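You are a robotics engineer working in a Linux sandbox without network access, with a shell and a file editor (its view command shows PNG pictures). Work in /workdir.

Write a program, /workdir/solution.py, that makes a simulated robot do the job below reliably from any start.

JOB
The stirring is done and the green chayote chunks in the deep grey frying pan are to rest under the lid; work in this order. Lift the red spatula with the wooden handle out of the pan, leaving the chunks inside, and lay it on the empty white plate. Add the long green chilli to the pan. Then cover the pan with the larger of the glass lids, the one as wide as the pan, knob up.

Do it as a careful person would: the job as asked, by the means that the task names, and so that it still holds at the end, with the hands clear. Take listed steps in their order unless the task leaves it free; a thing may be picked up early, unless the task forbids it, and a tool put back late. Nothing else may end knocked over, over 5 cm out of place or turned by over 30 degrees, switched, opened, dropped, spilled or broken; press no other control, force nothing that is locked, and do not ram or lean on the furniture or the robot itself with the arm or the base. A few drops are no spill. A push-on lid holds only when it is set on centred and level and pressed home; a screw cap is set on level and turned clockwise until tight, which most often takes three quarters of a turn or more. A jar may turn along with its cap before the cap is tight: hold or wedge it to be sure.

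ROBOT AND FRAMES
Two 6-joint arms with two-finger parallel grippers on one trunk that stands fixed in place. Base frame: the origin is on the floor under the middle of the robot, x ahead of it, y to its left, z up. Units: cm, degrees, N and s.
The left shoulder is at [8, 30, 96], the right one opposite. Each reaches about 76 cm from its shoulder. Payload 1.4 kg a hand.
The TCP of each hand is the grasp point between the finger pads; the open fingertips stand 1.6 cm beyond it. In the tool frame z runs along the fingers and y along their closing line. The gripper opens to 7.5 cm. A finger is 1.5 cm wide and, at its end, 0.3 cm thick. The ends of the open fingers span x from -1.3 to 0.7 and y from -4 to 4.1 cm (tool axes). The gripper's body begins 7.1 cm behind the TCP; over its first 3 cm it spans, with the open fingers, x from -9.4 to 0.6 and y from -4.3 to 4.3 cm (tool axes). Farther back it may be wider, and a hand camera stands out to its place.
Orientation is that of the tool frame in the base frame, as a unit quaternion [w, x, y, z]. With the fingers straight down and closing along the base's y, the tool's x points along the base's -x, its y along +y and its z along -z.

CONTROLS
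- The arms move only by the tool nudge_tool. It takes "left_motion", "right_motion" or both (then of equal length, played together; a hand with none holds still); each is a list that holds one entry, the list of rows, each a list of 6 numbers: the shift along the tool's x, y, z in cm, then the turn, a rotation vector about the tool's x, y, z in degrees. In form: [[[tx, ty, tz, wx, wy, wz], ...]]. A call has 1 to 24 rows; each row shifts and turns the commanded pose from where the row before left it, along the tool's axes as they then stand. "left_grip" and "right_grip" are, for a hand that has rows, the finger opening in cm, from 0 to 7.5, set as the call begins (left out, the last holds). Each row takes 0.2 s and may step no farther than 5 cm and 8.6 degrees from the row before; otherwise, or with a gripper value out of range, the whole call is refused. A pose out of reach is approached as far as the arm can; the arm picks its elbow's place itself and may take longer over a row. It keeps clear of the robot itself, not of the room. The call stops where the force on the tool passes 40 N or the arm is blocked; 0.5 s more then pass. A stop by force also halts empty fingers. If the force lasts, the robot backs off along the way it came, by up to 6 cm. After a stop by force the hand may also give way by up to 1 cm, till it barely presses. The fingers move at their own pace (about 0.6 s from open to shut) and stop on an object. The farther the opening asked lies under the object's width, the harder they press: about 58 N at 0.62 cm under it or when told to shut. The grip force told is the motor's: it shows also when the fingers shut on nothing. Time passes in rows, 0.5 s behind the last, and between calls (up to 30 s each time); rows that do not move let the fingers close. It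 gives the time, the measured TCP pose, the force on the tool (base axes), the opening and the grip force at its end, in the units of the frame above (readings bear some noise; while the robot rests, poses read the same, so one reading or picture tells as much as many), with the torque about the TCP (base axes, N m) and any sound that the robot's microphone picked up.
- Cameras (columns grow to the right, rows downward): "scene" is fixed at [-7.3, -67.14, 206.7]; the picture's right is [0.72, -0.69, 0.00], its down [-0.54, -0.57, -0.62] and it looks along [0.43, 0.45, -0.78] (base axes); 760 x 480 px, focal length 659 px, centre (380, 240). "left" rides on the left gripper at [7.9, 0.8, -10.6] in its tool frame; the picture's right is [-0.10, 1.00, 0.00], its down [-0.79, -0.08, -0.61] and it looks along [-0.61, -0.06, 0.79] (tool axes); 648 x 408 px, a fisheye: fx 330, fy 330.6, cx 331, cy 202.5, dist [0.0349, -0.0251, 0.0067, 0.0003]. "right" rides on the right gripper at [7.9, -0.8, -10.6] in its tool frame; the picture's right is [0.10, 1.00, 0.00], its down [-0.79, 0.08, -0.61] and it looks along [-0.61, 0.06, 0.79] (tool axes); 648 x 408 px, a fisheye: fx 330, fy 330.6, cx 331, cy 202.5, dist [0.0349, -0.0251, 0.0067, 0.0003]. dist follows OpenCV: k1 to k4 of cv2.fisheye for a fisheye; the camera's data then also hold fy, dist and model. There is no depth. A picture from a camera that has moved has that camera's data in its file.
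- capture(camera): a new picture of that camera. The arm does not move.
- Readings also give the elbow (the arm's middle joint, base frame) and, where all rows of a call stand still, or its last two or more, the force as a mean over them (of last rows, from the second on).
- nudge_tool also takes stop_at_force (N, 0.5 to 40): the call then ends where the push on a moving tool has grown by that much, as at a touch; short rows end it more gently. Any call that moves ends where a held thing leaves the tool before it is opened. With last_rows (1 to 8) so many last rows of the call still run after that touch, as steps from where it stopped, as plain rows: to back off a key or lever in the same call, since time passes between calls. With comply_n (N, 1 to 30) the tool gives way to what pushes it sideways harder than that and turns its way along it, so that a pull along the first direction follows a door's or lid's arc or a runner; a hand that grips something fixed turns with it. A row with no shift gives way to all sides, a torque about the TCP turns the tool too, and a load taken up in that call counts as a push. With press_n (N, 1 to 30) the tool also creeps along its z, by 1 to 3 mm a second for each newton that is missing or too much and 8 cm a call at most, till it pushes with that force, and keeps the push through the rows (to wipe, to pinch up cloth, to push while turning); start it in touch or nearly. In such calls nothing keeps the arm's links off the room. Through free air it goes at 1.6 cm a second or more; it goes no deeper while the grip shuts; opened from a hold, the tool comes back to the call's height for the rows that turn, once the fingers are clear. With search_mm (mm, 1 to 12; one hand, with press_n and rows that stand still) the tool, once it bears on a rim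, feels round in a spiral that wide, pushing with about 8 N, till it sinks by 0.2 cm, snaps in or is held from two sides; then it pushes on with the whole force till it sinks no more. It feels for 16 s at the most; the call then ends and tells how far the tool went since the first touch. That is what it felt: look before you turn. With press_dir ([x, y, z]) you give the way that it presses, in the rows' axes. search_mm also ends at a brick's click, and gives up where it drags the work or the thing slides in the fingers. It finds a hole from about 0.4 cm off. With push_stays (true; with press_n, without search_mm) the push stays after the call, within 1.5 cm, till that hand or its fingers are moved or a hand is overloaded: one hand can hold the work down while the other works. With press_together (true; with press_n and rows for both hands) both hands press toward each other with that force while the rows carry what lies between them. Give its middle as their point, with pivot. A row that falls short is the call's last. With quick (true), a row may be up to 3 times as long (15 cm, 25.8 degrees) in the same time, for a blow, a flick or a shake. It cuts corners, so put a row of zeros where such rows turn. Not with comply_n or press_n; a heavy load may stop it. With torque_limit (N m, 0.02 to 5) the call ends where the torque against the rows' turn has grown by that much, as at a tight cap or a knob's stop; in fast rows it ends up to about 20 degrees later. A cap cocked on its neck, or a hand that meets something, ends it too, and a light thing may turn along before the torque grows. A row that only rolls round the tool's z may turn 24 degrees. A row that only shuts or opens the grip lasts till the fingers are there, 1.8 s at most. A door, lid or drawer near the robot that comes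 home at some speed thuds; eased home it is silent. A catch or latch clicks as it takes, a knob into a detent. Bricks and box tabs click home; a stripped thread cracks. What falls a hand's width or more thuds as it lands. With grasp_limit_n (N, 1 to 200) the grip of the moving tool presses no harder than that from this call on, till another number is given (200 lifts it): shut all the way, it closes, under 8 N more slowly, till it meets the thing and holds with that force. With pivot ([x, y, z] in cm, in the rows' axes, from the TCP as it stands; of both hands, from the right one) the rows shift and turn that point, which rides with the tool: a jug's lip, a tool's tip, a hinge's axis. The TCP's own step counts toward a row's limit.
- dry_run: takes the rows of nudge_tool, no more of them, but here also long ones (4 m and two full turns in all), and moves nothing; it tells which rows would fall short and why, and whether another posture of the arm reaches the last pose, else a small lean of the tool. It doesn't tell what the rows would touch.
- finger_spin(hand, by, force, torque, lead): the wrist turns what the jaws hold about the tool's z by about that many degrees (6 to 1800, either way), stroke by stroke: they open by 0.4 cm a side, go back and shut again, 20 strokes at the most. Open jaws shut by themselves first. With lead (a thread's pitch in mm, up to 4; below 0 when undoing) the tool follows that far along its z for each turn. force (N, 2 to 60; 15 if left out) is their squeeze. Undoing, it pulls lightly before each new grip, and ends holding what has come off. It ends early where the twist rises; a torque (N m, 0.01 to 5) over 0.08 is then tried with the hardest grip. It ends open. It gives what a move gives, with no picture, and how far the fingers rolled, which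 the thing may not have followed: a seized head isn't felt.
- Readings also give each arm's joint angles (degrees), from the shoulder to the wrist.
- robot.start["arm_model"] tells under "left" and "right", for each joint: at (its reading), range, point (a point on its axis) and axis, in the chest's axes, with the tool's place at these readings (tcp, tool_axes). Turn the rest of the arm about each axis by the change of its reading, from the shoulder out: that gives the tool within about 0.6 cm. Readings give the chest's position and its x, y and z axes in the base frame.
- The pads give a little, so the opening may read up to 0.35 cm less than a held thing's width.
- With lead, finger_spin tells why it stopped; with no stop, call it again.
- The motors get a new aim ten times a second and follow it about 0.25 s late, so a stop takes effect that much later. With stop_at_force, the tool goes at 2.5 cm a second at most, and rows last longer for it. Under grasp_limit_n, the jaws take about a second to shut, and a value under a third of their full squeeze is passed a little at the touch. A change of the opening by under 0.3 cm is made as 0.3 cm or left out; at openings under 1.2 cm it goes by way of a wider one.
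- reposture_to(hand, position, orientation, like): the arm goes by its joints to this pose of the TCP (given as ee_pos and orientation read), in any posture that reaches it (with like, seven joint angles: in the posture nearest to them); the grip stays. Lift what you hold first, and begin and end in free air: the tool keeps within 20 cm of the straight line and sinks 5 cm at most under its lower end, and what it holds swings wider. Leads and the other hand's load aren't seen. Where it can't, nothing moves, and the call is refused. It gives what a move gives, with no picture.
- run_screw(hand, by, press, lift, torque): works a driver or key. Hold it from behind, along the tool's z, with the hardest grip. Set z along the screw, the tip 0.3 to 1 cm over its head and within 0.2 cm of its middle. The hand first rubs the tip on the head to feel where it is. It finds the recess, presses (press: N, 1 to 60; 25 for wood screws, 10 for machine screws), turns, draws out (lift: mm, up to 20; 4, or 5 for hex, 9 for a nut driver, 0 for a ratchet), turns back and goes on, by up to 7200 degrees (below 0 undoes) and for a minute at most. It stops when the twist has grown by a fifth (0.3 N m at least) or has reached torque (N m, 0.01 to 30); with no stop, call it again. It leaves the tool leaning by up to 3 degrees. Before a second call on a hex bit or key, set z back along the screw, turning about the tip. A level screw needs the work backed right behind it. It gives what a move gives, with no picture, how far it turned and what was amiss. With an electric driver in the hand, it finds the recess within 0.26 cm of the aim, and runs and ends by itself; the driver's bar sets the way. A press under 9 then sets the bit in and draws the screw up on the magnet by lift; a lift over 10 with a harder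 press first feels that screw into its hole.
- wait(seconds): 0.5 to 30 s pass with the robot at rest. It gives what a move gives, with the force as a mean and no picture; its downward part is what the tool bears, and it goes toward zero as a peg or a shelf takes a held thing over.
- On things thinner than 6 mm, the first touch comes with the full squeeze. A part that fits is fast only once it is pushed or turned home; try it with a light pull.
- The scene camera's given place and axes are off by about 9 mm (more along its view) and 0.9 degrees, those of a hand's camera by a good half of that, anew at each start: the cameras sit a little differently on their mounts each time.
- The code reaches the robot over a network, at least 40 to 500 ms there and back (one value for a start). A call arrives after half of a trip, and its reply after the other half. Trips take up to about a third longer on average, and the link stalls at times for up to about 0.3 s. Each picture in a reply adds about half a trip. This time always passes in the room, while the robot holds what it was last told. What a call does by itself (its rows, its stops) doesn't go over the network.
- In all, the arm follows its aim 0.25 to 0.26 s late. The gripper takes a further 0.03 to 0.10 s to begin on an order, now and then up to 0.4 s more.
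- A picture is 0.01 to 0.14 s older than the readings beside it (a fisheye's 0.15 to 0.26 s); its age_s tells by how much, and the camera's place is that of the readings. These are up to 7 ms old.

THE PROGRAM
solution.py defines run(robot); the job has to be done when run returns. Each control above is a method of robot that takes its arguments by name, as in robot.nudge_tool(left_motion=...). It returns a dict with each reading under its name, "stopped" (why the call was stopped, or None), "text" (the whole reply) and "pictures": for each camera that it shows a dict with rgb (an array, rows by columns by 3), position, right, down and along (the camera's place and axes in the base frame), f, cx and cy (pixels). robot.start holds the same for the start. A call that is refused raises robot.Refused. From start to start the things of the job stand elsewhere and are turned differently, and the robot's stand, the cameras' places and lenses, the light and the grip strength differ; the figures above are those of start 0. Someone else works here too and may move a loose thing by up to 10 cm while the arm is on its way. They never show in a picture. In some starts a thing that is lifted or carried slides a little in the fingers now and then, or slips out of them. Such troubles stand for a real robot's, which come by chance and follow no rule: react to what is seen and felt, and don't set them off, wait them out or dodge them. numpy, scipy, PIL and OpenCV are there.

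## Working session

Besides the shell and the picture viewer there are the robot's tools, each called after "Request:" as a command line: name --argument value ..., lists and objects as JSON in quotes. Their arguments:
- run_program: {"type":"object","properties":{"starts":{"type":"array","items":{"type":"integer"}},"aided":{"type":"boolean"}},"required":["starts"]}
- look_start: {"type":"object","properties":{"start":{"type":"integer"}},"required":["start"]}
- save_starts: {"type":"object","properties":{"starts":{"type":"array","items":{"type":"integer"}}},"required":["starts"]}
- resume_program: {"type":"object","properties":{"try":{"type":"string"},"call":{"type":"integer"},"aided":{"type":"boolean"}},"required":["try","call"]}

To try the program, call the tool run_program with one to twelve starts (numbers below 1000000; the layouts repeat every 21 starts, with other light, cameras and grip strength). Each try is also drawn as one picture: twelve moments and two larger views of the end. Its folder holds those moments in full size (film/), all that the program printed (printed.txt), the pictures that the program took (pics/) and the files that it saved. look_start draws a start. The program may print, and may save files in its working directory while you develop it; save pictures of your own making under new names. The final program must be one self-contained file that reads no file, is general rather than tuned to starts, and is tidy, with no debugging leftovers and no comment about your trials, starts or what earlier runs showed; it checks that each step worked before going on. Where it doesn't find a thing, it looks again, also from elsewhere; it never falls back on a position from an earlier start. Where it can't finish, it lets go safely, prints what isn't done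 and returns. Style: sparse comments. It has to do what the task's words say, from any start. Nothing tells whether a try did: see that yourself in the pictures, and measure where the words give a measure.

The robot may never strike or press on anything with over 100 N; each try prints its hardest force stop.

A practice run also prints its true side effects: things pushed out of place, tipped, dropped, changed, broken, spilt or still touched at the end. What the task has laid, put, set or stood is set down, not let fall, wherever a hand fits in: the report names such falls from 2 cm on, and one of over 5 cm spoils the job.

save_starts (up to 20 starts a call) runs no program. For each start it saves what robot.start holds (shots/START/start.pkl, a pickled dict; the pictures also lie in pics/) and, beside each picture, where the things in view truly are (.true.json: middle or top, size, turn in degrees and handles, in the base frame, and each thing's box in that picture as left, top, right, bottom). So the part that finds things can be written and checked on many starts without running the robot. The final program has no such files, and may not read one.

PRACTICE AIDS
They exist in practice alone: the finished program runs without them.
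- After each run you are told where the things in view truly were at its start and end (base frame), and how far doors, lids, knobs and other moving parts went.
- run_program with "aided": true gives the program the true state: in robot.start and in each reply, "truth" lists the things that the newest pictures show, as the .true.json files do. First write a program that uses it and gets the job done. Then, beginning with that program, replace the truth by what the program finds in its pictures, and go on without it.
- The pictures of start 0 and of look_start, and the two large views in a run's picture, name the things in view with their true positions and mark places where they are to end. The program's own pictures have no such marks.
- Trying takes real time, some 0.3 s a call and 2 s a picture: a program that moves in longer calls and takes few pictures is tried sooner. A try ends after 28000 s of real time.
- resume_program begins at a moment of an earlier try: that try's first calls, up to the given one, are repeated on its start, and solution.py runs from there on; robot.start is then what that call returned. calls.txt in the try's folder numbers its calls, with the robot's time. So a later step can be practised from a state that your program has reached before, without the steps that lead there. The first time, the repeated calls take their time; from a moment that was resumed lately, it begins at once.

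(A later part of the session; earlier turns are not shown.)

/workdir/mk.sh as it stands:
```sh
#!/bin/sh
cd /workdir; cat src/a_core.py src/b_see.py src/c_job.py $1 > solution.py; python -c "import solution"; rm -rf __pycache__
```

```bash
cd /workdir && cat src/z_dev.py src/exp_base.py src/exp.py; cat dev/ed.py dev/data.py dev/pics.py
```

```text
# ---------------------------------------------------------------- DEV
import pickle, sys, traceback, time
np.set_printoptions(linewidth=200, suppress=True, precision=2)
LOG = []
DBG = []
def dbg(*a):
    DBG.append(' '.join(str(x) for x in a))
def short_truth(r):
    return {t['name'].split()[-1]: t for t in r.get('truth', []) if 'chunk' not in t['name'] and 'foot_top_z' in t and 'yaw' in t}
class Spy:
    def __init__(s, robot):
        s.r = robot; s.start = robot.start; s.Refused = robot.Refused; s.n = 0; s.T = short_truth(robot.start); LOG.append(('start', {}, robot.start))
    def __getattr__(s, name):
        def call(**kw):
            r = getattr(s.r, name)(**kw); s.n += 1
            LOG.append((name, kw, r))
            ch = ''
            for k, t in short_truth(r).items():
                o = s.T.get(k)
                if o is None or np.abs(np.subtract(o['centre'], t['centre'])).max() > .11 or o['tilt'] != t['tilt'] or o['yaw'] != t['yaw']:
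                    ch += f" | {k} {t['centre']} y{t['yaw']:.0f} t{t['tilt']} z{t['foot_top_z'][0]}"; s.T[k] = t
            if name == 'nudge_tool':
                sd = 'left' if 'left_motion' in kw else 'right'
                extra = [l for l in r['text'].split('\n') if not l.startswith(('left_', 'right_', 'chest', 't:')) and 'joints allow' not in l]
                dbg(f"  #{s.n} t{r['t']} {sd[0]}{len(kw[sd+'_motion'][0])}", r[sd+'_ee_pos'], 'F', np.round(r[sd+'_contact_force']).astype(int), 'g', r[sd+'_finger_gap'], round(r[sd+'_grip_force']), *extra, ch)
            elif ch or name == 'capture':
                dbg(f'  #{s.n}', name, kw.get('camera', ''), ch)
            return r
        return call
SPY = []
def true_place(name):
    T = SPY[0].T
    if name not in T: return None
    t = T[name]; c = np.array(t['centre'])
    if name == 'pan': return np.r_[at_height(c - 9.4 * heading(t['yaw']), 90), t['yaw'], 0]
    if name == 'plate': return np.r_[c[:2], t['foot_top_z'][0], 0, 0]
    if name == 'lid': return np.r_[np.array(t['handles'][0]) - 6.6 * UP, 0, 0]
    if name == 'spatula':
        d = unit(np.array(t['handles'][0]) - c); return np.r_[c - 3 * d, yaw_of(d), np.degrees(np.arcsin(d[2]))]
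    return np.r_[c + heading(t['yaw']), t['yaw'], 0]
_find = find
def find(name, views, *a):
    p, s = _find(name, views, *a); t = true_place(name); e = ''
    if t is not None:
        e = p - t; e[3] = (e[3] + 180) % 360 - 180
    dbg('FIND', name, ''.join(v.arm.side[0] if v.arm else 's' for v in views), p, 'score', round(float(s), 2), 'err', e)
    return p, s
def traced(cls, name, show=None):
    f = getattr(cls, name)
    def g(self, *a, **k):
        if not show: dbg('>', name, *[x for x in a if isinstance(x, str)])
        try:
            r = f(self, *a, **k)
        except Exception as e:
            dbg('EXC', name, repr(e)); raise
        if show: dbg(name.upper(), *show(self, a, r))
        return r
    setattr(cls, name, g)
for n in 'survey move_spatula move_chilli move_lid spatula_on_plate chilli_in_pan lid_on_pan recover let_go lower take'.split():
    if hasattr(Cook, n): traced(Cook, n)
def att(axes):
    a = Rotation.from_matrix(axes @ np.diag([-1., 1, -1])).as_euler('ZXY', degrees=True); return np.round([a[0], -a[2], a[1]])
traced(Cook, 'choose', lambda s, a, r: (a[1], r[0], 'ylr', att(r[1]), np.round(a[0].joints_for(*r))))
traced(Cook, 'reach_for', lambda s, a, r: (a[1], a[0].pose[0], a[0].pose[0] - r[0]))
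traced(Cook, 'carry', lambda s, a, r: (s.held[0].pose[0] - a[0], 'sag', s.held[0].sag))
traced(Cook, 'has_moved', lambda s, a, r: (a[0], r))
def _st(s, a, r):
    p, sc = refine([a[1]], OUTLINES[a[0]][:1] if a[0] == 'lid' else OUTLINES[a[0]], s.places[a[0]], [.5, .5, 0, 0, 0]); return a[0], r, (p - s.places[a[0]])[:2], round(sc, 2)
traced(Cook, 'still_there', _st)
_run = run
def run(robot):
    t0 = time.process_time()
    try:
        SPY.append(Spy(robot)); _run(SPY[0])
    except Exception:
        dbg(traceback.format_exc()); raise
    finally:
        dbg('cpu', time.process_time() - t0)
        open('dbg.txt', 'w').write('\n'.join(DBG) + '\n'); pickle.dump(LOG, open('log.pkl', 'wb'))

def bare(robot, side):
    a = Arm.__new__(Arm); a.robot, a.side = robot, side; a.read(robot.start); a.home = a.aim = a.joints; a.sag = np.zeros(6)
    a.joint_offsets, a.shift = map(np.array, CAL[int(round(true_place('pan')[0]))]); return a
def _run(robot):
    robot.capture(camera='scene'); T = robot.T
    c = Cook.__new__(Cook); c.robot = robot; arm = c.left = bare(robot, 'left'); c.worktop = 90; c.held = None
    c.places = {n: true_place(n) for n in ('pan', 'lid')}
    p, A = c.choose(arm, 'lid', c.lid_grasps()); lean = np.degrees(np.arccos(-A[2, 2]))
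    arm.swing(arm.joints_for(c.above(arm, p, A), A), c.floor); arm.move(p + 1.5 * UP - 2 * A[:, 2], A); arm.settle(p, A)
    c.take(arm, 'lid', 200); arm.take_weight(LID_WEIGHT); s, B = c.lid_seat(lean); h = s[2] + 3.5
    c.carry(arm.over(p, A, h), A, .7, 1.2); c.carry(arm.over(s, B, h), B, .5)
    def state(): t = T['lid']; return np.array(t['centre']) - true_place('pan')[:3], t['tilt']
    for name, f in STRATS.items():
        out = []
        for r, a in OFFS:
            c.places['pan'] = pan = true_place('pan'); s, B = c.lid_seat(lean)
            e = at_height(np.array(T['lid']['centre']) - arm.pose[0], 0); s = s - e + r * heading(a)
            try:
                c.carry(s + 3 * UP, B, .5); t0 = state()[1]
                f(c, arm, s, B); c.let_go()
            except Mishap as m:
                dbg('MISHAP', m); c.let_go()
            d, t = state(); mv = apart(pan, true_place('pan')); dbg('RES', name, r, a, t0, d, t, round(mv, 1)); out.append(('S' if d[2] < 11.35 and t < 2 else str(t)) + ('*' if mv > .4 else ''))
            p, B = c.knob_grasp(true_place('lid')[:3], lean)
            arm.settle(p, B); c.take(arm, 'lid', 200)
            arm.take_weight(LID_WEIGHT); c.carry(p + 3.5 * UP, B, .7, 1.2)
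            if T['lid']['tilt'] > 2:
                p, A = c.knob_grasp(c.places['lid'][:3], lean); c.carry(arm.over(p, A, h + 1), A); c.carry(p + 2 * UP, A); c.lower(p, A); c.let_go()
                p, A = c.knob_grasp(true_place('lid')[:3], lean); arm.settle(p, A); c.take(arm, 'lid', 200); arm.take_weight(LID_WEIGHT); c.carry(arm.over(p, A, h), A, .7, 1.2)
            c.carry(arm.over(*c.lid_seat(lean), h), c.lid_seat(lean)[1], .7)
        print(name, ' '.join(out))
CAL = {51: ([0.253, 0.428, 0.007, -0.203, 0.411, -0.552], [-0.072, 0.227, 0.11]), 52: ([0.253, 0.428, 0.007, -0.203, 0.411, -0.552], [-0.072, 0.227, 0.11]), 53: ([0.253, 0.428, 0.007, -0.203, 0.411, -0.552], [-0.072, 0.227, 0.11]), 54: ([0.253, 0.428, 0.007, -0.203, 0.411, -0.552], [-0.072, 0.227, 0.11]), 55: ([0.253, 0.428, 0.007, -0.203, 0.411, -0.552], [-0.072, 0.227, 0.11]), 56: ([0.061, 0.385, -0.054, -0.426, 0.209, 2.055], [-0.068, 0.264, 0.216]), 57: ([0.061, 0.385, -0.054, -0.426, 0.209, 2.055], [-0.068, 0.264, 0.216]), 58: ([0.061, 0.385, -0.054, -0.426, 0.209, 2.055], [-0.068, 0.264, 0.216]), 59: ([0.061, 0.385, -0.054, -0.426, 0.209, 2.055], [-0.068, 0.264, 0.216]), 60: ([0.061, 0.385, -0.054, -0.426, 0.209, 2.055], [-0.068, 0.264, 0.216])}
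OFFS = [(.4, 0), (.4, 120), (.4, 240), (.8, 45), (.8, 135), (.8, 225), (.8, 315), (1.2, 90), (1.2, 200)]
def s_search(c, arm, s, B):
    arm.settle(s + 1.2 * UP, B, .2)
    arm.follow([], rest=3, press_n=6, search_mm=10, press_dir=(-B[2]).tolist()); arm.aim = arm.joints; arm.sag = np.zeros(6)
def tilted(s, B, direction, tilt):
    R = rotation(tilt * cross(UP, direction)); foot = s - (KNOB_HEIGHT - .6) * UP
    return foot + R @ (s - foot), R @ B
def s_tilt(c, arm, s, B):
    d = B[:, 1]
    def go(push, z, tilt, speed=.5):
        p, A = tilted(s, B, d, tilt); arm.move(p + push * d + z * UP, A, speed)
    go(-1.5, 2.5, 5, 1); go(-1.5, 1.2, 5); go(-1.5, .3, 5)
    path = [(x, 0, 5) for x in np.linspace(-1.2, 1.8, 8)] + [(1.8, z, t) for z, t in zip(np.linspace(0, -1, 12), np.linspace(5, -.5, 12))] + [(1, -1.3, 0), (.3, -1.5, 0)]
    arm.follow([arm.joints_for(tilted(s, B, d, t)[0] + x * d + z * UP, tilted(s, B, d, t)[1]) for x, z, t in path])
def nut(amp, tilt, lead, down, turns=3):
    def f(c, arm, s, B):
        c.lower(s + .3 * UP, B); path = []
        for u in np.linspace(0, 1, 49)[1:]:
            k = min(1, 4 * u, 4 * (1 - u)); a = 360 * turns * u
            p, A = tilted(s, B, heading(a + lead), tilt * k); path.append(arm.joints_for(p + amp * k * heading(a) - down * UP, A))
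        arm.follow(path)
    return f
STRATS = {'none': lambda c, arm, s, B: c.lower(s, B), 'tilt': s_tilt, 'nut0': nut(1, 2, 0, .3), 'nut90': nut(1, 2, 90, .3), 'flat': nut(.8, 0, 0, 0, 4)}
def edit(path,*pairs):
    s=open('/workdir/src/'+path).read()
    for a,b in zip(pairs[::2],pairs[1::2]):
        if isinstance(a,tuple):
            i=s.index(a[0]); j=s.index(a[1],i) if a[1] else len(s); s=s[:i]+b+s[j:]
        else:
            assert s.count(a)==1,(s.count(a),a); s=s.replace(a,b)
    open('/workdir/src/'+path,'w').write(s)
import sys,pickle,glob,os,types
import numpy as np, cv2
np.set_printoptions(linewidth=200,suppress=True,precision=2)
S=types.ModuleType('S'); sys.modules['S']=S
for f in ('a_core','b_see'):
    p=f'/workdir/src/{f}.py'
    if os.path.exists(p): exec(compile(open(p).read(),p,'exec'),S.__dict__)
globals().update({k:v for k,v in S.__dict__.items() if not k.startswith('__')})
def short(r):
    return {t['name'].split()[-1]: t for t in r if 'chunk' not in t['name'] and 'foot_top_z' in t and 'yaw' in t}
def panc(T): t=T['pan']; return at_height(np.array(t['centre'])-9.4*heading(t['yaw']),90)
def load(run,ncal=13):
    log=pickle.load(open(f'/workdir/runs/{run}/log.pkl','rb'))
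    rb=types.SimpleNamespace(start=log[0][2]); arms={s:Arm(rb,s) for s in('left','right')}
    T=short(rb.start.get('truth',[])); V=[]
    for n,(name,kw,r) in enumerate(log):
        if n==0: continue
        T={**T,**short(r.get('truth',[]))}
        if name=='capture':
            c=kw['camera']; v=View(r['pictures'][c],arms.get(c)); v.T=T; v.n=n; v.cam=c; V.append(v)
        elif 'left_ee_pos' in r:
            for a in arms.values(): a.read(r)
    for v in V[::-1]:
        T={**T,**v.T}; v.T=T
    H=[v for v in V if v.arm]
    cf=f'/workdir/runs/{run}/cal.pkl'
    keys=('joint_offsets','mount_turn','shift','camera_to_tips')
    if not os.path.exists(cf):
        calibrate(list(arms.values()),H[:ncal]); pickle.dump({s:{k:getattr(a,k) for k in keys} for s,a in arms.items()},open(cf,'wb'))
    for s,d in pickle.load(open(cf,'rb')).items(): arms[s].__dict__.update(d)
    for v in H: v.relocate()
    return V,arms
def shot(i):
    s=pickle.load(open(f'/workdir/shots/{i}/start.pkl','rb')); v=View(s['pictures']['scene']); T={}
    for f in glob.glob(f'/workdir/shots/{i}/pics/*.true.json'):
        d=__import__('json').load(open(f)); T.update(short(d if isinstance(d,list) else d['things']))
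    v.T=T; return v
RUNS=['006_start0','007_start20','008_start1','008_start3','008_start4']
sys.path.insert(0,'/workdir/dev')
from mont import mont
def true(T,name):
    if name=='pan': return np.r_[panc(T),T['pan']['yaw'],0]
    t=T[name]; c=np.array(t['centre'])
    if name in('plate','lid'): return np.r_[c[:2],t['foot_top_z'][0],0,0]
    if name=='spatula':
        d=unit(np.array(t['handles'][0])-c); return np.r_[c-3*d,yaw_of(d),np.degrees(np.arcsin(d[2]))]
    return np.r_[c+heading(t['yaw']),t['yaw'],0]
def err(f,T,name):
    e=f-true(T,name); e[3]=(e[3]+180)%360-180; return e
def tagged(run,tag,nth=0):
    """views taken just before the nth dbg line that starts with tag"""
    L=open(f'/workdir/runs/{run}/dbg.txt').read().split('\n'); i=[k for k,l in enumerate(L) if l.startswith(tag)][nth]
    return [int(l.split()[0][1:]) for l in L[:i] if l.startswith('  #') and ' capture ' in l]
import sys,pickle; sys.path.insert(0,'/workdir/dev')
import cv2,numpy as np
from mont import mont
# usage: pics.py cols width run:a-b[:cams] ...
ims=[]
for a in sys.argv[3:]:
    run,rg,*c=a.split(':'); lo,hi=map(int,rg.split('-')); log=pickle.load(open(f'/workdir/runs/{run}/log.pkl','rb'))
    for n,(name,kw,r) in enumerate(log):
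        if name=='capture' and lo<=n<=hi and (not c or kw['camera'][0] in c[0]):
            im=np.array(r['pictures'][kw['camera']]['rgb'],np.uint8)[...,::-1].copy(); cv2.putText(im,f'{run[4:]} #{n}',(5,25),0,.8,(0,0,255),2); ims.append(im)
mont(ims,'/workdir/dev/z.png',int(sys.argv[1]),int(sys.argv[2]))
```

```bash
cd /workdir && ./mk.sh "src/z_dev.py src/exp_base.py src/exp.py" && ls runs && grep -n "move_lid" -A60 runs/010_start0/dbg.txt | cut -c1-220 | head -100
```

```text
003_start0
004_start0
004_start16
004_start3
005_start16
005_start3
005_start5
005_start8
006_start0
006_start20
007_start20
008_start1
008_start3
008_start4
009_start0
009_start20
009_start3
010_start0
010_start20
010_start3
151:> move_lid
152-  #141 t248.8 r19 [27.35, -32.99, 118.09] F [0 1 3] g 7.48 0 
153-  #142 t253.3 l19 [46.85, 36.53, 117.53] F [-6  2 -6] g 7.5 0 
154-  #144 capture left 
155-  #145 t256.9 l7 [45.79, 45.56, 113.45] F [-2 -1 -2] g 7.5 0 
156-  #147 capture left 
157-  #148 t261.3 l12 [48.84, 27.98, 111.14] F [-1  0  1] g 7.5 0 
158-  #150 capture left 
159-FIND lid lll [54.25 40.12 90.06  0.    0.  ] score 0.45 err [0.25 0.12 0.06 0.   0.  ]
160-CHOOSE lid [53.83 40.04 95.96] ylr [12. 38.  0.] [-12.  23.  87.  32.  90.   1.]
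161-  #151 t269.1 l24 [53.21, 39.7, 102.91] F [-9 -2 -4] g 7.5 0 
162-  #152 t270.0 l1 [53.57, 39.96, 103.1] F [ 2 -1  2] g 7.5 0 
163-  #154 capture left 
164-STILL_THERE lid True [0.56 0.31] 0.56
165-  #155 t272.6 l3 [52.8, 39.68, 98.41] F [8 2 3] g 7.5 0 
166-  #156 t274.1 l4 [53.79, 39.9, 97.02] F [ 0 -1  2] g 7.5 0 
167-  #157 t275.1 l2 [53.89, 39.85, 96.44] F [1 0 2] g 7.5 0 
168-  #158 t276.0 l1 [53.82, 39.8, 96.16] F [-2 -1 -1] g 7.5 0 
169-REACH_FOR lid [53.83 39.99 95.95] [-0.   -0.05 -0.  ]
170-> take lid
171-  #159 t278.4 l7 [53.88, 39.97, 96.2] F [-2 -1  2] g 4.49 58 
172-  #160 t280.7 l8 [53.95, 39.89, 96.39] F [-4 -1 -8] g 4.49 57 
173-  #161 t282.2 l4 [53.44, 39.74, 97.48] F [ -3  -1 -10] g 4.49 58  | lid [53.4, 39.8, 94.8] y-90 t2 z90.5
174-CARRY [-0.37 -0.1  -0.68] sag [ 0.06  1.71  2.73  3.78  0.11 -0.  ]
175-  #162 t284.6 l9 [53.75, 39.82, 107.19] F [-12  -3 -15] g 4.49 58  | lid [53.8, 39.9, 104.5] y-90 t1 z100.6
176-CARRY [ 0.01 -0.01  0.22] sag [0.11 1.87 2.18 4.17 0.24 0.01]
177-  #163 t288.9 l18 [53.34, 7.38, 106.99] F [-10   5 -13] g 4.49 58  | lid [53.4, 7.4, 104.2] y-127 t1 z100.4
178-CARRY [-0.05  0.29 -0.01] sag [-0.12  1.06  3.67  3.41  0.04  0.06]
179-  #165 capture left 
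180-STILL_THERE pan True [ 0.19 -1.18] 0.28
181-HAS_MOVED pan False
182-> lower
183-  #166 t291.7 l4 [53.68, 7.09, 104.63] F [ 9 -4  0] g 4.49 58  | chilli [49.5, 3.9, 94.2] y86 t44 z92.8 | lid [53.9, 7.1, 101.8] y-127 t1 z97.6
184-  #167 t292.7 l2 [53.56, 7.05, 104.54] F [ 8 -5 -1] g 4.49 58  | lid [53.8, 7.1, 101.8] y-127 t3 z97.1
185-  #168 t294.0 l3 [53.62, 7.09, 104.41] F [10 -5  5] g 4.49 59  | lid [53.8, 7.0, 101.6] y-127 t3 z96.8
186-  #169 t295.9 l6 [53.56, 7.3, 104.17] F [-9  3 -7] g 4.49 58  | lid [53.8, 7.0, 101.6] y-127 t4 z96.6
187-  #170 t301.3 l24 [53.74, 7.24, 104.04] F [-7  4 -3] g 4.47 57  | pan [60.9, 12.2, 95.1] y34 t0 z90.0 | lid [53.9, 7.1, 101.6] y-128 t4 z96.5
188-> let_go
189-  #171 t302.6 l3 [53.73, 7.24, 104.12] F [ 8 -3  6] g 4.47 58 
190-  #172 t305.5 l5 [53.72, 7.2, 104.09] F [0 0 0] g 6.67 0 
191-> lid_on_pan
192-  #173 t306.9 l4 [53.68, 7.29, 108.06] F [-9  4 -7] g 6.67 0 
193-  #174 t311.3 l18 [41.58, 10.21, 122.12] F [ 0  2 -2] g 7.47 0 
194-  #176 capture left 
195-  #177 t314.6 l6 [46.14, 16.65, 118.95] F [-2  1 -4] g 7.47 0 
196-  #179 capture left 
197-  #180 t318.8 l10 [39.54, 3.42, 117.42] F [-1  0  2] g 7.47 0 
198-  #182 capture left 
199-FIND lid lll [54.19  7.07 97.12  0.    0.  ] score 0.32 err [ 0.39 -0.03 -0.78  0.    0.  ]
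200-  #183 capture scene 
201-RES first [ 0.79  0.16 11.6 ] 4 [53.11  6.94 90.   34.    0.  ]
202:> move_lid
203-  #184 capture scene 
204-CHOOSE lid [ 53.61   7.31 103.78] ylr [-25.  40.   0.] [25. 33. 55. 52. 90.  1.]
205-  #185 t326.7 l22 [53.51, 7.18, 108.3] F [ 9 -4  4] g 7.47 0 
206-  #187 capture left 
207-  #188 t329.1 l2 [52.34, 7.83, 106.41] F [ 9 -5  6] g 7.47 0 
208-  #189 t330.7 l4 [53.5, 7.33, 104.09] F [ 8 -5  5] g 7.47 0 
209-REACH_FOR lid [ 53.52   7.44 103.86] [-0.09  0.12  0.08]
210-> take lid
211-  #190 t332.9 l7 [53.5, 7.36, 103.98] F [ 5 -2  3] g 4.49 58 
212-  #191 t335.0 l7 [53.43, 7.33, 104.17] F [-2  1 -7] g 4.49 58 
213-  #192 t336.5 l4 [53.34, 7.36, 105.81] F [ -7   4 -12] g 4.49 58  | lid [53.7, 7.1, 103.3] y-128 t3 z98.5
214-CARRY [-0.24  0.15 -0.2 ] sag [-0.03  1.66  2.44  4.22 -0.03 -0.  ]
215-  #193 t337.8 l3 [53.47, 7.28, 107.15] F [ -7   4 -12] g 4.49 58  | lid [53.9, 7.1, 104.6] y-128 t3 z99.8
216-CARRY [-0.1   0.06  0.04] sag [-0.04  2.15  1.35  5.16 -0.03  0.01]
217-  #194 t338.6 l1 [53.66, 7.12, 106.89] F [ -6   3 -11] g 4.49 58  | lid [54.0, 7.0, 104.3] y-128 t3 z99.5
218-CARRY [-0.22  0.06 -0.22] sag [-0.01  1.94  1.89  5.17 -0.03 -0.02]
219-> lower
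220-  #195 t340.1 l4 [54.19, 6.84, 104.54] F [ 9 -3 -2] g 4.49 58  | lid [54.6, 6.6, 101.9] y-128 t3 z96.9
221-  #196 t341.4 l2 [54.1, 6.93, 104.31] F [-2  0 -6] g 4.49 58  | lid [54.6, 6.7, 101.7] y-128 t5 z96.4
222-  #197 t342.4 l2 [54.02, 6.9, 104.26] F [ 8 -4  1] g 4.49 58 
223-  #198 t344.5 l7 [53.94, 6.88, 104.03] F [-10   4  -7] g 4.49 58 
224-  #199 t349.9 l24 [53.8, 6.96, 103.91] F [-8  3 -3] g 4.48 57  | lid [54.4, 6.7, 101.6] y-128 t7 z95.7
225-> let_go
226-  #200 t351.2 l3 [53.8, 7.0, 103.96] F [2 0 1] g 4.48 57 
227-  #201 t353.5 l5 [53.78, 6.97, 103.95] F [-1 -1 -1] g 6.68 0 
228-  #202 capture scene 
229-RES (1, 0) [ 1.29 -0.24 11.6 ] 7 [53.11  6.94 90.   34.    0.  ]
230:> move_lid
231-  #203 t355.2 l4 [53.58, 7.09, 108.03] F [-8  3 -6] g 6.68 0 
232-  #204 capture scene 
233-CHOOSE lid [ 53.86   6.89 103.79] ylr [-26.  38.   0.] [26. 37. 46. 58. 90.  1.]
234-  #205 t357.0 l2 [52.25, 6.97, 108.32] F [-5  2 -2] g 7.48 0 
235-  #207 capture left 
236-  #208 t359.4 l2 [52.69, 7.03, 105.93] F [ 1 -1  0] g 7.48 0 
237-  #209 t360.9 l4 [53.85, 6.78, 104.64] F [ 3 -2  2] g 7.48 0 
238-  #210 t361.8 l1 [53.93, 6.8, 103.92] F [10 -6  5] g 7.48 0 
239-REACH_FOR lid [ 53.94   6.9  103.68] [ 0.08  0.01 -0.11]
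240-> take lid
241-  #211 t364.2 l7 [53.98, 6.97, 103.83] F [-2  0 -1] g 4.43 58 
242-  #212 t366.1 l6 [54.03, 6.97, 103.98] F [-7  2 -7] g 4.43 58 
243-  #213 t367.6 l4 [53.49, 7.01, 106.11] F [ 3 -2 -3] g 4.43 58  | lid [53.8, 6.9, 103.7] y-128 t6 z98.0
244-CARRY [-0.34  0.22  0.08] sag [-0.01  1.7   1.95  4.36  0.05 -0.04]
245-  #214 t368.8 l3 [53.27, 7.02, 106.71] F [ -6   3 -11] g 4.43 58  | lid [53.6, 7.0, 104.3] y-128 t6 z98.6
246-CARRY [-0.05  0.23 -0.42] sag [-0.12  1.45  2.85  4.11  0.06 -0.1 ]
247-  #215 t370.1 l2 [53.15, 7.82, 105.53] F [-1 -1 -9] g 4.43 58  | lid [53.3, 7.5, 103.1] y-128 t4 z97.9
248-  #216 t371.1 l2 [52.9, 7.98, 106.77] F [-1 -1 -8] g 4.43 58  | lid [53.1, 7.7, 104.3] y-128 t6 z98.7
249-CARRY [-0.02 -0.24 -0.35] sag [ 0.12  3.38  1.72  4.84 -0.19  0.01]
250-> lower
```

Request:
resume_program --try "010_start0" --call 141 --aided true

```text
start 0: the program ran to its end; ended at 2430 s after 1146 calls; force stops 0; side effects: pan lid is still touched; picture: runs/011_start0/film.png
truly, at the start (base frame, cm): red silicone spatula middle [52.9, 10.3, 97.0], turned -90.0 degrees; side plate middle [52.6, -35.6, 91.0], turned 30.0 degrees; chilli middle [50.0, -12.0, 91.1], turned 0.0 degrees; deep frying pan middle [60.7, 12.4, 95.1], turned 35.0 degrees; glass pan lid middle [54.0, 40.0, 93.7], turned -90.0 degrees; chayote chunk middle [48.0, 16.4, 92.1], turned 172.0 degrees; chayote chunk middle [46.9, 14.1, 92.3], turned 171.0 degrees; chayote chunk middle [45.5, 11.8, 91.9], turned 171.0 degrees; chayote chunk middle [42.7, 9.2, 92.0], turned 171.0 degrees; chayote chunk middle [44.1, 9.9, 92.1], turned 172.0 degrees; chayote chunk middle [52.1, 17.9, 92.0], turned 171.0 degrees; chayote chunk middle [50.2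, 15.1, 92.4], turned 171.0 degrees; chayote chunk middle [46.8, 9.7, 91.8], turned 171.0 degrees; chayote chunk middle [42.3, 6.4, 92.0], turned 174.0 degrees; chayote chunk middle [48.8, 11.1, 92.2], turned 171.0 degrees; chayote chunk middle [45.7, 7.8, 92.1], turned 174.0 degrees
truly, at the end (base frame, cm): red silicone spatula middle [53.7, -33.2, 92.6], turned -117.0 degrees; side plate middle [52.6, -35.6, 91.0], turned 30.0 degrees; chilli middle [49.4, 4.6, 94.2], turned 87.0 degrees; deep frying pan middle [61.0, 12.6, 95.1], turned 33.0 degrees; glass pan lid middle [53.1, 7.9, 104.5], turned -161.0 degrees; chayote chunk middle [54.4, 6.3, 93.4], turned -97.0 degrees; chayote chunk middle [56.8, 7.8, 93.8], turned 121.0 degrees; chayote chunk middle [53.4, 5.8, 91.7], turned 174.0 degrees; chayote chunk middle [58.4, 15.4, 94.2], turned 135.0 degrees; chayote chunk middle [55.3, 8.2, 92.0], turned 175.0 degrees; chayote chunk middle [52.2, 13.2, 92.5], turned 174.0 degrees; chayote chunk middle [55.4, 10.6, 91.7], turned 175.0 degrees; chayote chunk middle [52.6, 9.2, 91.7], turned 168.0 degrees; chayote chunk middle [51.2, 4.0, 92.0], turned 156.0 degrees; chayote chunk middle [48.9, 11.4, 92.2], turned 171.0 degrees; chayote chunk middle [57.7, 11.7, 91.9], turned -142.0 degrees
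truly, parts that move: middle burner knob turns from 0 (shut) to 170 (open) degrees: 0 at the start, 0 to 0 on the way, 0 at the end; left burner knob turns from 0 (shut) to 170 (open) degrees: 0 at the start, 0 to 0 on the way, 0 at the end; right burner knob turns from 0 (shut) to 170 (open) degrees: 0 at the start, 0 to 0 on the way, 0 at the end; kitchen scale tare button slides from 0 (shut) to 2 (open) mm: -0 at the start, -0 to -0 on the way, -0 at the end
none S 2 3 2 6 4 2 6 4
tilt 3 3 3 3 4 3 4 3 4
nut0 1 4 3 3 5 S 2 4 8
nut90 S 4 S 2 7 5 S 6 6
flat 2 4 S 4 5 4 3 6 6
```

```bash
cd /workdir && grep -n "^RES" runs/011_start0/dbg.txt | cut -c1-200; grep -o "chilli \[[^|]*" runs/011_start0/dbg.txt | tail -5
```

```text
25:RES none 0.4 0 1 [ 0.   -0.01 11.2 ] 0 0.0
47:RES none 0.4 120 1 [-0.5   0.29 11.6 ] 2 0.0
90:RES none 0.4 240 1 [-0.61 -0.24 11.6 ] 3 0.0
132:RES none 0.8 45 1 [ 0.09  0.46 11.6 ] 2 0.0
172:RES none 0.8 135 1 [-0.81  0.36 11.6 ] 6 0.0
213:RES none 0.8 225 1 [-0.81 -0.54 11.6 ] 4 0.0
254:RES none 0.8 315 1 [ 0.29 -0.34 11.6 ] 2 0.0
276:RES none 1.2 90 1 [ 0.09  1.06 11.6 ] 6 0.0
317:RES none 1.2 200 0 [-1.11 -0.24 11.6 ] 4 0.0
356:RES tilt 0.4 0 1 [-0.21 -0.74 11.6 ] 3 0.0
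397:RES tilt 0.4 120 1 [-0.51 -0.44 11.7 ] 3 0.0
436:RES tilt 0.4 240 1 [-0.31 -0.74 11.6 ] 3 0.0
474:RES tilt 0.8 45 1 [-0.11 -0.64 11.6 ] 3 0.0
516:RES tilt 0.8 135 1 [-0.91 -0.24 11.7 ] 4 0.0
556:RES tilt 0.8 225 1 [-0.31 -0.54 11.6 ] 3 0.0
594:RES tilt 0.8 315 1 [ 0.19 -0.94 11.6 ] 4 0.0
633:RES tilt 1.2 90 1 [-0.62  0.02 11.6 ] 3 0.3
674:RES tilt 1.2 200 1 [-0.72 -0.58 11.6 ] 4 0.0
714:RES nut0 0.4 0 2 [-0.02  0.12 11.5 ] 1 0.0
737:RES nut0 0.4 120 1 [-0.22  0.72 11.6 ] 4 0.0
779:RES nut0 0.4 240 1 [-0.52 -0.38 11.6 ] 3 0.0
818:RES nut0 0.8 45 1 [ 0.48  0.52 11.6 ] 3 0.0
859:RES nut0 0.8 135 1 [-0.92  0.92 11.6 ] 5 0.0
900:RES nut0 0.8 225 1 [-0.02  0.02 11.2 ] 0 0.0
922:RES nut0 0.8 315 1 [ 0.48 -0.38 11.6 ] 2 0.0
944:RES nut0 1.2 90 1 [-0.02  1.22 11.6 ] 4 0.0
987:RES nut0 1.2 200 1 [-1.42 -0.58 11.7 ] 8 0.0
1027:RES nut90 0.4 0 1 [ 0.07 -0.02 11.2 ] 0 0.0
1049:RES nut90 0.4 120 1 [-0.73  0.48 11.6 ] 4 0.0
1093:RES nut90 0.4 240 1 [-0.03 -0.12 11.2 ] 0 0.0
1114:RES nut90 0.8 45 1 [ 0.27  0.18 11.6 ] 2 0.0
1137:RES nut90 0.8 135 2 [-1.13  0.78 11.6 ] 7 0.0
1177:RES nut90 0.8 225 1 [-1.23 -0.52 11.6 ] 5 0.0
1217:RES nut90 0.8 315 0 [ 0.07 -0.12 11.2 ] 0 0.0
1240:RES nut90 1.2 90 1 [-0.62  0.92 11.6 ] 6 0.2
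1284:RES nut90 1.2 200 1 [-1.42  0.02 11.6 ] 6 0.0
1328:RES flat 0.4 0 1 [ 0.08  0.22 11.6 ] 2 0.0
1352:RES flat 0.4 120 2 [-0.82  0.82 11.6 ] 4 0.0
1396:RES flat 0.4 240 0 [-0.22  0.02 11.2 ] 0 0.0
1421:RES flat 0.8 45 1 [ 0.48  0.52 11.6 ] 4 0.0
1466:RES flat 0.8 135 0 [-1.02  1.12 11.6 ] 5 0.0
1510:RES flat 0.8 225 1 [-1.12  0.02 11.6 ] 4 0.0
1553:RES flat 0.8 315 0 [ 0.48 -0.28 11.7 ] 3 0.0
1577:RES flat 1.2 90 3 [-0.72  1.02 11.6 ] 6 0.0
1623:RES flat 1.2 200 0 [-1.32 -0.18 11.6 ] 6 0.0
chilli [49.4, 4.6, 94.2] y86 t44 z92.7
chilli [49.4, 4.6, 94.2] y86 t45 z92.7 
chilli [49.4, 4.6, 94.2] y86 t44 z92.7 
chilli [49.4, 4.6, 94.2] y86 t45 z92.7 
chilli [49.4, 4.5, 94.2] y87 t45 z92.7 
```

View /workdir/runs/011_start0/film.png

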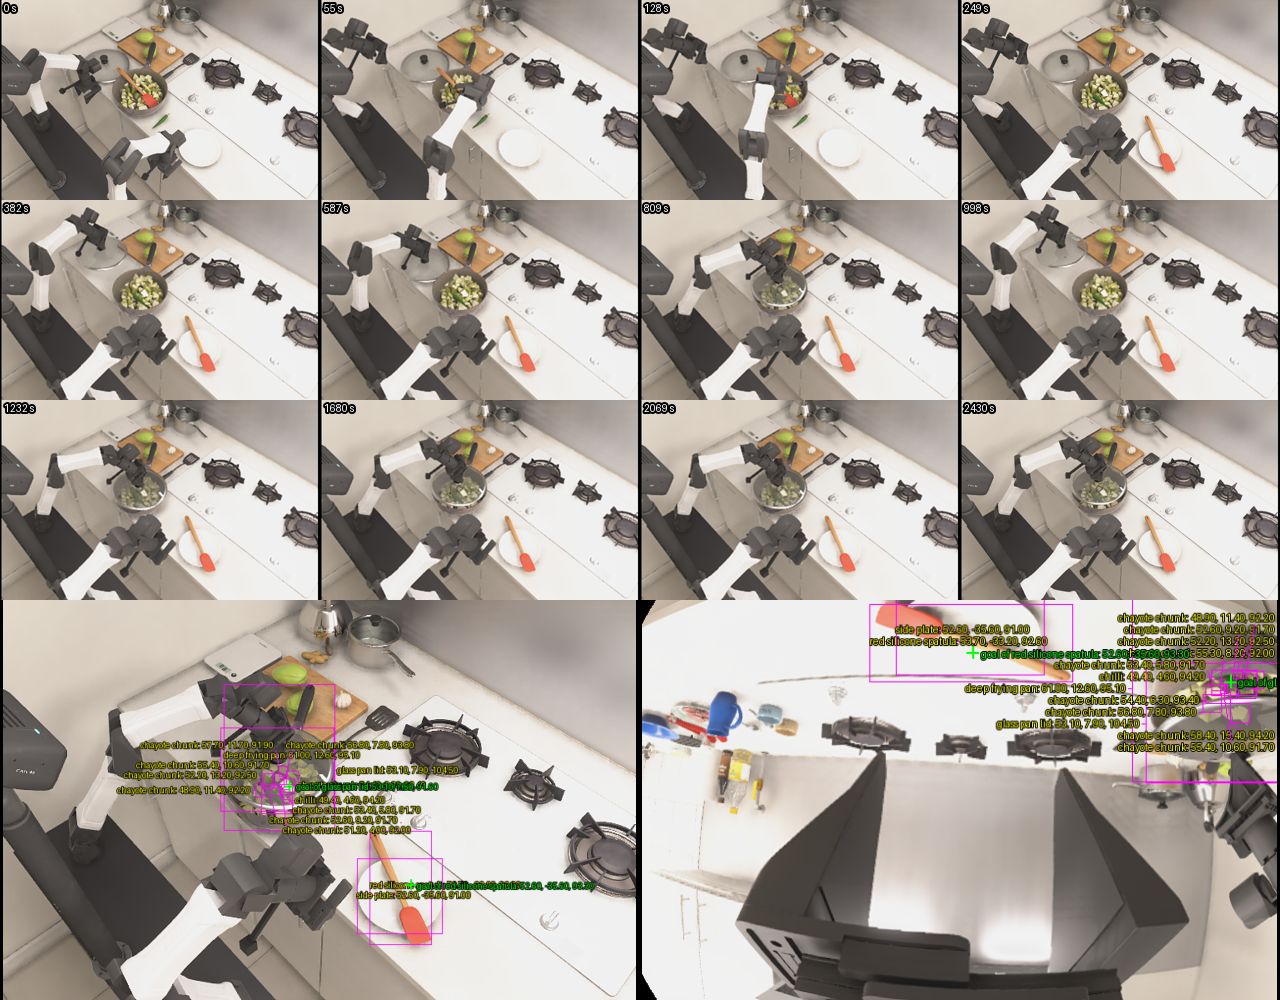

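```bash
cd /workdir && ls -la --time-style=full-iso runs/011_start0 runs/010_start* runs/009_start0 | cut -c24-120 | head -70; ls -la --time-style=full-iso solution.py; tail -3 runs/011_start0/calls.txt; tail -2 runs/011_start0/dbg.txt
```

```text
nt     4096 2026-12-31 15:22:49.533391346 +0000 .
nt     4096 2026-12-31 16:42:19.981592555 +0000 ..
nt      787 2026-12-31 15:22:49.536056005 +0000 cal.pkl
nt     3614 1970-01-01 00:00:00.000000000 +0000 calls.txt
nt    11325 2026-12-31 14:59:03.240832340 +0000 dbg.txt
nt     4096 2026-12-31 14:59:14.865331677 +0000 film
nt  1526790 1970-01-01 00:00:00.000000000 +0000 film.png
nt 38978443 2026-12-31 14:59:03.277331189 +0000 log.pkl
nt     4096 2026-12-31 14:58:57.884258079 +0000 pics
nt       73 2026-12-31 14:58:58.757330998 +0000 printed.txt
nt    51433 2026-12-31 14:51:08.174781557 +0000 solution.py



nt     4096 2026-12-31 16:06:28.989501830 +0000 .
nt     4096 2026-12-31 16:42:19.981592555 +0000 ..
nt      787 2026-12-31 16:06:28.993786916 +0000 cal.pkl
nt     6089 1970-01-01 00:00:00.000000000 +0000 calls.txt
nt    21214 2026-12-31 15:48:17.207611230 +0000 dbg.txt
nt     4096 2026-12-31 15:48:39.241456710 +0000 film
nt  1530844 1970-01-01 00:00:00.000000000 +0000 film.png
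nt 55471409 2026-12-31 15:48:17.241455782 +0000 log.pkl
nt     4096 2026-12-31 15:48:13.891224208 +0000 pics
nt       73 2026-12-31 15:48:13.901455641 +0000 printed.txt
nt    53151 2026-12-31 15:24:45.878242220 +0000 solution.py



nt     4096 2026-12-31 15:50:35.489461613 +0000 .
nt     4096 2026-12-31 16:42:19.981592555 +0000 ..
nt     6150 1970-01-01 00:00:00.000000000 +0000 calls.txt
nt    21302 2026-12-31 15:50:19.484271129 +0000 dbg.txt
nt     4096 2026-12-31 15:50:35.457461612 +0000 film
nt  1503216 1970-01-01 00:00:00.000000000 +0000 film.png
nt 53598491 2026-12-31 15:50:19.525460940 +0000 log.pkl
nt     4096 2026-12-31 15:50:15.965468362 +0000 pics
nt       73 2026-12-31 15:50:15.977460790 +0000 printed.txt
nt    53151 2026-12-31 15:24:46.080968605 +0000 solution.py



nt     4096 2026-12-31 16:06:38.585502235 +0000 .
nt     4096 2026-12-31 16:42:19.981592555 +0000 ..
nt      787 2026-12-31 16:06:38.591152871 +0000 cal.pkl
nt     8245 1970-01-01 00:00:00.000000000 +0000 calls.txt
nt    28423 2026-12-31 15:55:44.314293366 +0000 dbg.txt
nt     4096 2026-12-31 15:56:02.573475409 +0000 film
nt  1400103 1970-01-01 00:00:00.000000000 +0000 film.png
nt 74947344 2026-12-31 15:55:44.361474641 +0000 log.pkl
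nt    12288 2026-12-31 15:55:40.454759525 +0000 pics
nt      180 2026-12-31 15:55:40.465474476 +0000 printed.txt
nt    53151 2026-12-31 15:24:46.301978813 +0000 solution.py



nt    4096 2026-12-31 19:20:22.777992524 +0000 .
nt    4096 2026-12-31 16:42:19.981592555 +0000 ..
nt   30137 1970-01-01 00:00:00.000000000 +0000 calls.txt
nt  120998 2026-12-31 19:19:01.816281283 +0000 dbg.txt
nt    4096 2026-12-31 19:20:22.633992518 +0000 film
nt 1485528 1970-01-01 00:00:00.000000000 +0000 film.png
nt 6545842 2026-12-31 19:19:01.861989111 +0000 log.pkl
nt    4096 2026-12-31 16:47:28.934359011 +0000 pics
nt     116 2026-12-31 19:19:01.813989109 +0000 printed.txt
nt   56966 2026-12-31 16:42:19.990141297 +0000 solution.py
-rw-r--r-- 1 agent agent 56966 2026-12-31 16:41:53.461591437 +0000 solution.py
1285 2422.6 s nudge_tool
1286 2425.5 s nudge_tool
1287 2429.9 s nudge_tool
CARRY [-0.01  0.42 -0.29] sag [-0.36  1.82  2.77  3.27 -0.29 -0.25]
cpu 13.15738967
```

```bash
cd /workdir && sed -n 1,135p runs/011_start0/dbg.txt | cut -c1-170 | grep -v "^CARRY" | head -80
```

```text
  #1 capture scene 
CHOOSE lid [53.58 39.91 95.89] ylr [12. 38.  0.] [-12.  22.  88.  32.  90.   1.]
  #2 t251.7 l10 [53.04, 39.81, 103.44] F [-6 -2 -3] g 7.5 0 
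  #3 t253.1 l3 [52.54, 39.72, 98.49] F [6 2 2] g 7.5 0 
  #4 t254.5 l4 [53.49, 39.87, 96.9] F [1 0 2] g 7.5 0 
  #5 t255.6 l2 [53.62, 39.86, 96.48] F [ 1 -1  2] g 7.5 0 
  #6 t256.4 l1 [53.54, 39.82, 96.24] F [-1  0  1] g 7.5 0 
> take lid
  #7 t258.7 l7 [53.54, 39.85, 96.19] F [0 0 2] g 4.52 58 
  #8 t260.9 l8 [53.59, 40.01, 96.39] F [-1 -1 -5] g 4.52 58 
  #9 t263.8 l11 [53.14, 39.87, 106.77] F [-12  -3 -15] g 4.52 58  | lid [53.5, 39.9, 104.1] y-90 t1 z100.1
  #10 t268.0 l18 [52.37, 7.12, 106.43] F [ -7   3 -12] g 4.52 58  | lid [52.7, 6.9, 103.7] y-128 t1 z99.6
  #11 t268.9 l1 [52.55, 7.14, 106.89] F [ -8   4 -13] g 4.52 58  | lid [52.9, 6.8, 104.1] y-128 t1 z100.2
  #12 t269.8 l1 [52.76, 7.24, 106.64] F [ 2 -2 -3] g 4.52 58  | lid [53.0, 6.8, 103.9] y-128 t1 z99.9
> lower
  #13 t271.0 l3 [52.8, 7.28, 104.18] F [ 4 -2 -4] g 4.52 58  | lid [53.1, 6.9, 101.3] y-128 t1 z97.4
  #14 t272.1 l2 [52.78, 7.35, 104.09] F [10 -5 -1] g 4.52 58  | chilli [49.5, 3.9, 94.2] y86 t44 z92.8 | lid [53.1, 6.9, 101.2] y-128 t0 z97.5
  #15 t273.2 l2 [52.8, 7.36, 104.04] F [ 8 -4  0] g 4.52 58 
> let_go
  #16 t275.4 l8 [52.74, 7.38, 103.8] F [ 5 -3  4] g 4.52 57 
  #17 t278.6 l5 [52.72, 7.26, 103.81] F [0 1 0] g 6.72 0 
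RES none 0.4 0 1 [ 0.   -0.01 11.2 ] 0 0.0
  #18 t279.4 l1 [52.57, 7.43, 103.77] F [-7  4 -4] g 6.72 0 
  #19 t280.3 l1 [52.61, 7.3, 103.62] F [-7  5 -5] g 6.72 0 
  #20 t281.1 l1 [52.71, 7.17, 103.65] F [-6  3 -3] g 6.72 0 
> take lid
  #21 t283.4 l7 [52.68, 7.12, 103.66] F [0 1 1] g 4.5 58 
  #22 t285.5 l7 [52.79, 7.27, 103.79] F [ 1  0 -4] g 4.5 58 
  #23 t287.2 l5 [52.5, 7.45, 106.52] F [-14   7 -15] g 4.5 58  | lid [52.7, 7.1, 103.9] y-128 t1 z99.9
  #24 t288.2 l1 [52.47, 7.26, 106.69] F [-13   7 -15] g 4.5 58  | lid [52.8, 7.1, 104.1] y-129 t1 z100.1
  #25 t289.2 l1 [52.68, 7.13, 106.71] F [10 -4  0] g 4.5 58  | lid [53.0, 7.0, 104.1] y-129 t1 z100.1
  #26 t290.1 l1 [52.32, 7.47, 105.43] F [14 -6  1] g 4.5 58  | lid [52.6, 7.2, 102.7] y-129 t2 z98.3
  #27 t291.1 l1 [52.26, 7.48, 106.28] F [16 -7  2] g 4.5 58  | lid [52.6, 7.3, 103.6] y-129 t1 z99.6
> lower
  #28 t292.4 l3 [52.08, 7.63, 105.07] F [-1  0 -8] g 4.5 58  | lid [52.4, 7.3, 102.4] y-129 t1 z98.5
  #29 t293.5 l2 [52.33, 7.48, 104.49] F [ 9 -3 -2] g 4.5 58  | lid [52.6, 7.2, 101.8] y-129 t1 z97.8
  #30 t294.8 l3 [52.39, 7.43, 104.33] F [ 3 -2 -6] g 4.5 59 
> let_go
  #31 t297.1 l8 [52.39, 7.53, 104.04] F [-3  2 -2] g 4.5 58  | lid [52.6, 7.2, 101.6] y-129 t2 z97.4
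  #32 t299.3 l5 [52.37, 7.48, 104.06] F [0 0 0] g 6.7 0 
RES none 0.4 120 1 [-0.5   0.29 11.6 ] 2 0.0
  #33 t300.4 l2 [52.22, 7.6, 104.16] F [-8  3 -5] g 6.7 0 
  #34 t301.3 l1 [52.16, 7.46, 104.15] F [-2  1  0] g 6.7 0 
  #35 t302.2 l1 [52.3, 7.34, 103.73] F [-6  4 -3] g 6.7 0 
  #36 t303.0 l1 [52.31, 7.16, 104.0] F [-9  6 -7] g 6.7 0 
> take lid
  #37 t305.3 l7 [52.44, 7.23, 104.03] F [ 5 -1  4] g 4.48 58 
  #38 t307.3 l7 [52.58, 7.39, 104.18] F [-4  1 -8] g 4.48 58  | pan [60.8, 12.3, 95.1] y34 t0 z90.0
  #39 t309.0 l5 [51.96, 7.61, 107.07] F [ -8   4 -11] g 4.48 58  | lid [52.0, 7.5, 104.5] y-129 t3 z99.9
  #40 t313.3 l18 [53.2, 39.7, 108.2] F [-13  -2 -16] g 4.48 58  | lid [53.3, 39.6, 105.7] y-92 t3 z101.1
  #41 t315.4 l7 [54.1, 39.92, 97.67] F [ 1 -2 -6] g 4.48 58  | lid [54.2, 39.8, 95.1] y-92 t3 z90.3
> lower
  #42 t316.4 l2 [53.81, 39.87, 96.96] F [10  2 -4] g 4.48 58  | lid [53.9, 39.8, 94.4] y-92 t3 z89.7
  #43 t317.6 l2 [53.66, 39.88, 96.77] F [12  2 -3] g 4.48 58  | lid [53.8, 39.8, 94.2] y-92 t2 z89.8
  #44 t318.7 l2 [53.76, 39.84, 96.47] F [11  2 -3] g 4.48 58  | lid [53.9, 39.8, 93.9] y-91 t1 z89.9
> let_go
  #45 t321.0 l8 [53.42, 39.99, 96.09] F [-1 -1 -1] g 4.48 58  | lid [53.7, 39.9, 93.7] y-92 t0 z90.0
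  #46 t323.2 l5 [53.43, 39.94, 96.08] F [-1  0  0] g 6.68 0 
  #47 t324.1 l1 [53.45, 39.86, 96.09] F [7 2 1] g 6.68 0 
  #48 t325.0 l1 [53.3, 39.81, 95.85] F [4 1 2] g 6.68 0 
  #49 t325.9 l1 [53.3, 39.77, 95.86] F [4 1 1] g 6.68 0 
  #50 t326.8 l1 [53.23, 39.75, 96.03] F [9 2 2] g 6.68 0 
> take lid
  #51 t329.0 l7 [53.22, 39.76, 96.01] F [1 0 0] g 4.48 58 
  #52 t330.9 l6 [53.29, 39.89, 96.12] F [ 4  0 -2] g 4.48 58 
  #53 t333.8 l11 [52.93, 39.86, 106.74] F [ -7  -1 -11] g 4.48 58  | lid [53.3, 39.9, 104.3] y-92 t1 z100.4
  #54 t338.0 l18 [52.44, 7.19, 106.76] F [ -8   4 -13] g 4.48 58  | lid [52.8, 7.0, 104.3] y-130 t1 z100.2
  #55 t338.9 l1 [52.18, 7.06, 105.1] F [14 -6  2] g 4.48 58  | lid [52.5, 7.0, 102.4] y-130 t3 z98.0
  #56 t340.1 l2 [52.07, 7.07, 105.93] F [15 -6  2] g 4.48 57  | lid [52.5, 6.9, 103.3] y-130 t1 z99.2
  #57 t340.9 l1 [52.01, 7.11, 106.35] F [10 -4 -2] g 4.48 58  | lid [52.4, 6.9, 103.7] y-130 t1 z99.7
> lower
  #58 t342.2 l3 [52.07, 7.03, 105.13] F [ 6 -3 -2] g 4.48 58  | lid [52.5, 6.8, 102.5] y-130 t1 z98.5
  #59 t343.4 l3 [52.13, 6.98, 104.58] F [ 8 -4 -2] g 4.48 57  | lid [52.6, 6.8, 102.0] y-130 t0 z98.2
  #60 t344.7 l3 [52.24, 6.97, 104.49] F [ 8 -4  0] g 4.48 58 
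> let_go
  #61 t347.0 l8 [52.12, 7.1, 104.0] F [ 3 -2  1] g 4.48 57  | lid [52.5, 6.8, 101.7] y-130 t2 z97.2
  #62 t349.6 l5 [52.11, 7.11, 103.96] F [0 0 0] g 6.68 0  | lid [52.4, 6.8, 101.6] y-129 t3 z97.0
RES none 0.4 240 1 [-0.61 -0.24 11.6 ] 3 0.0
  #63 t350.7 l2 [52.2, 7.21, 104.22] F [-6  3 -4] g 6.68 0 
  #64 t351.6 l1 [52.23, 7.11, 104.06] F [1 1 1] g 6.68 0 
```

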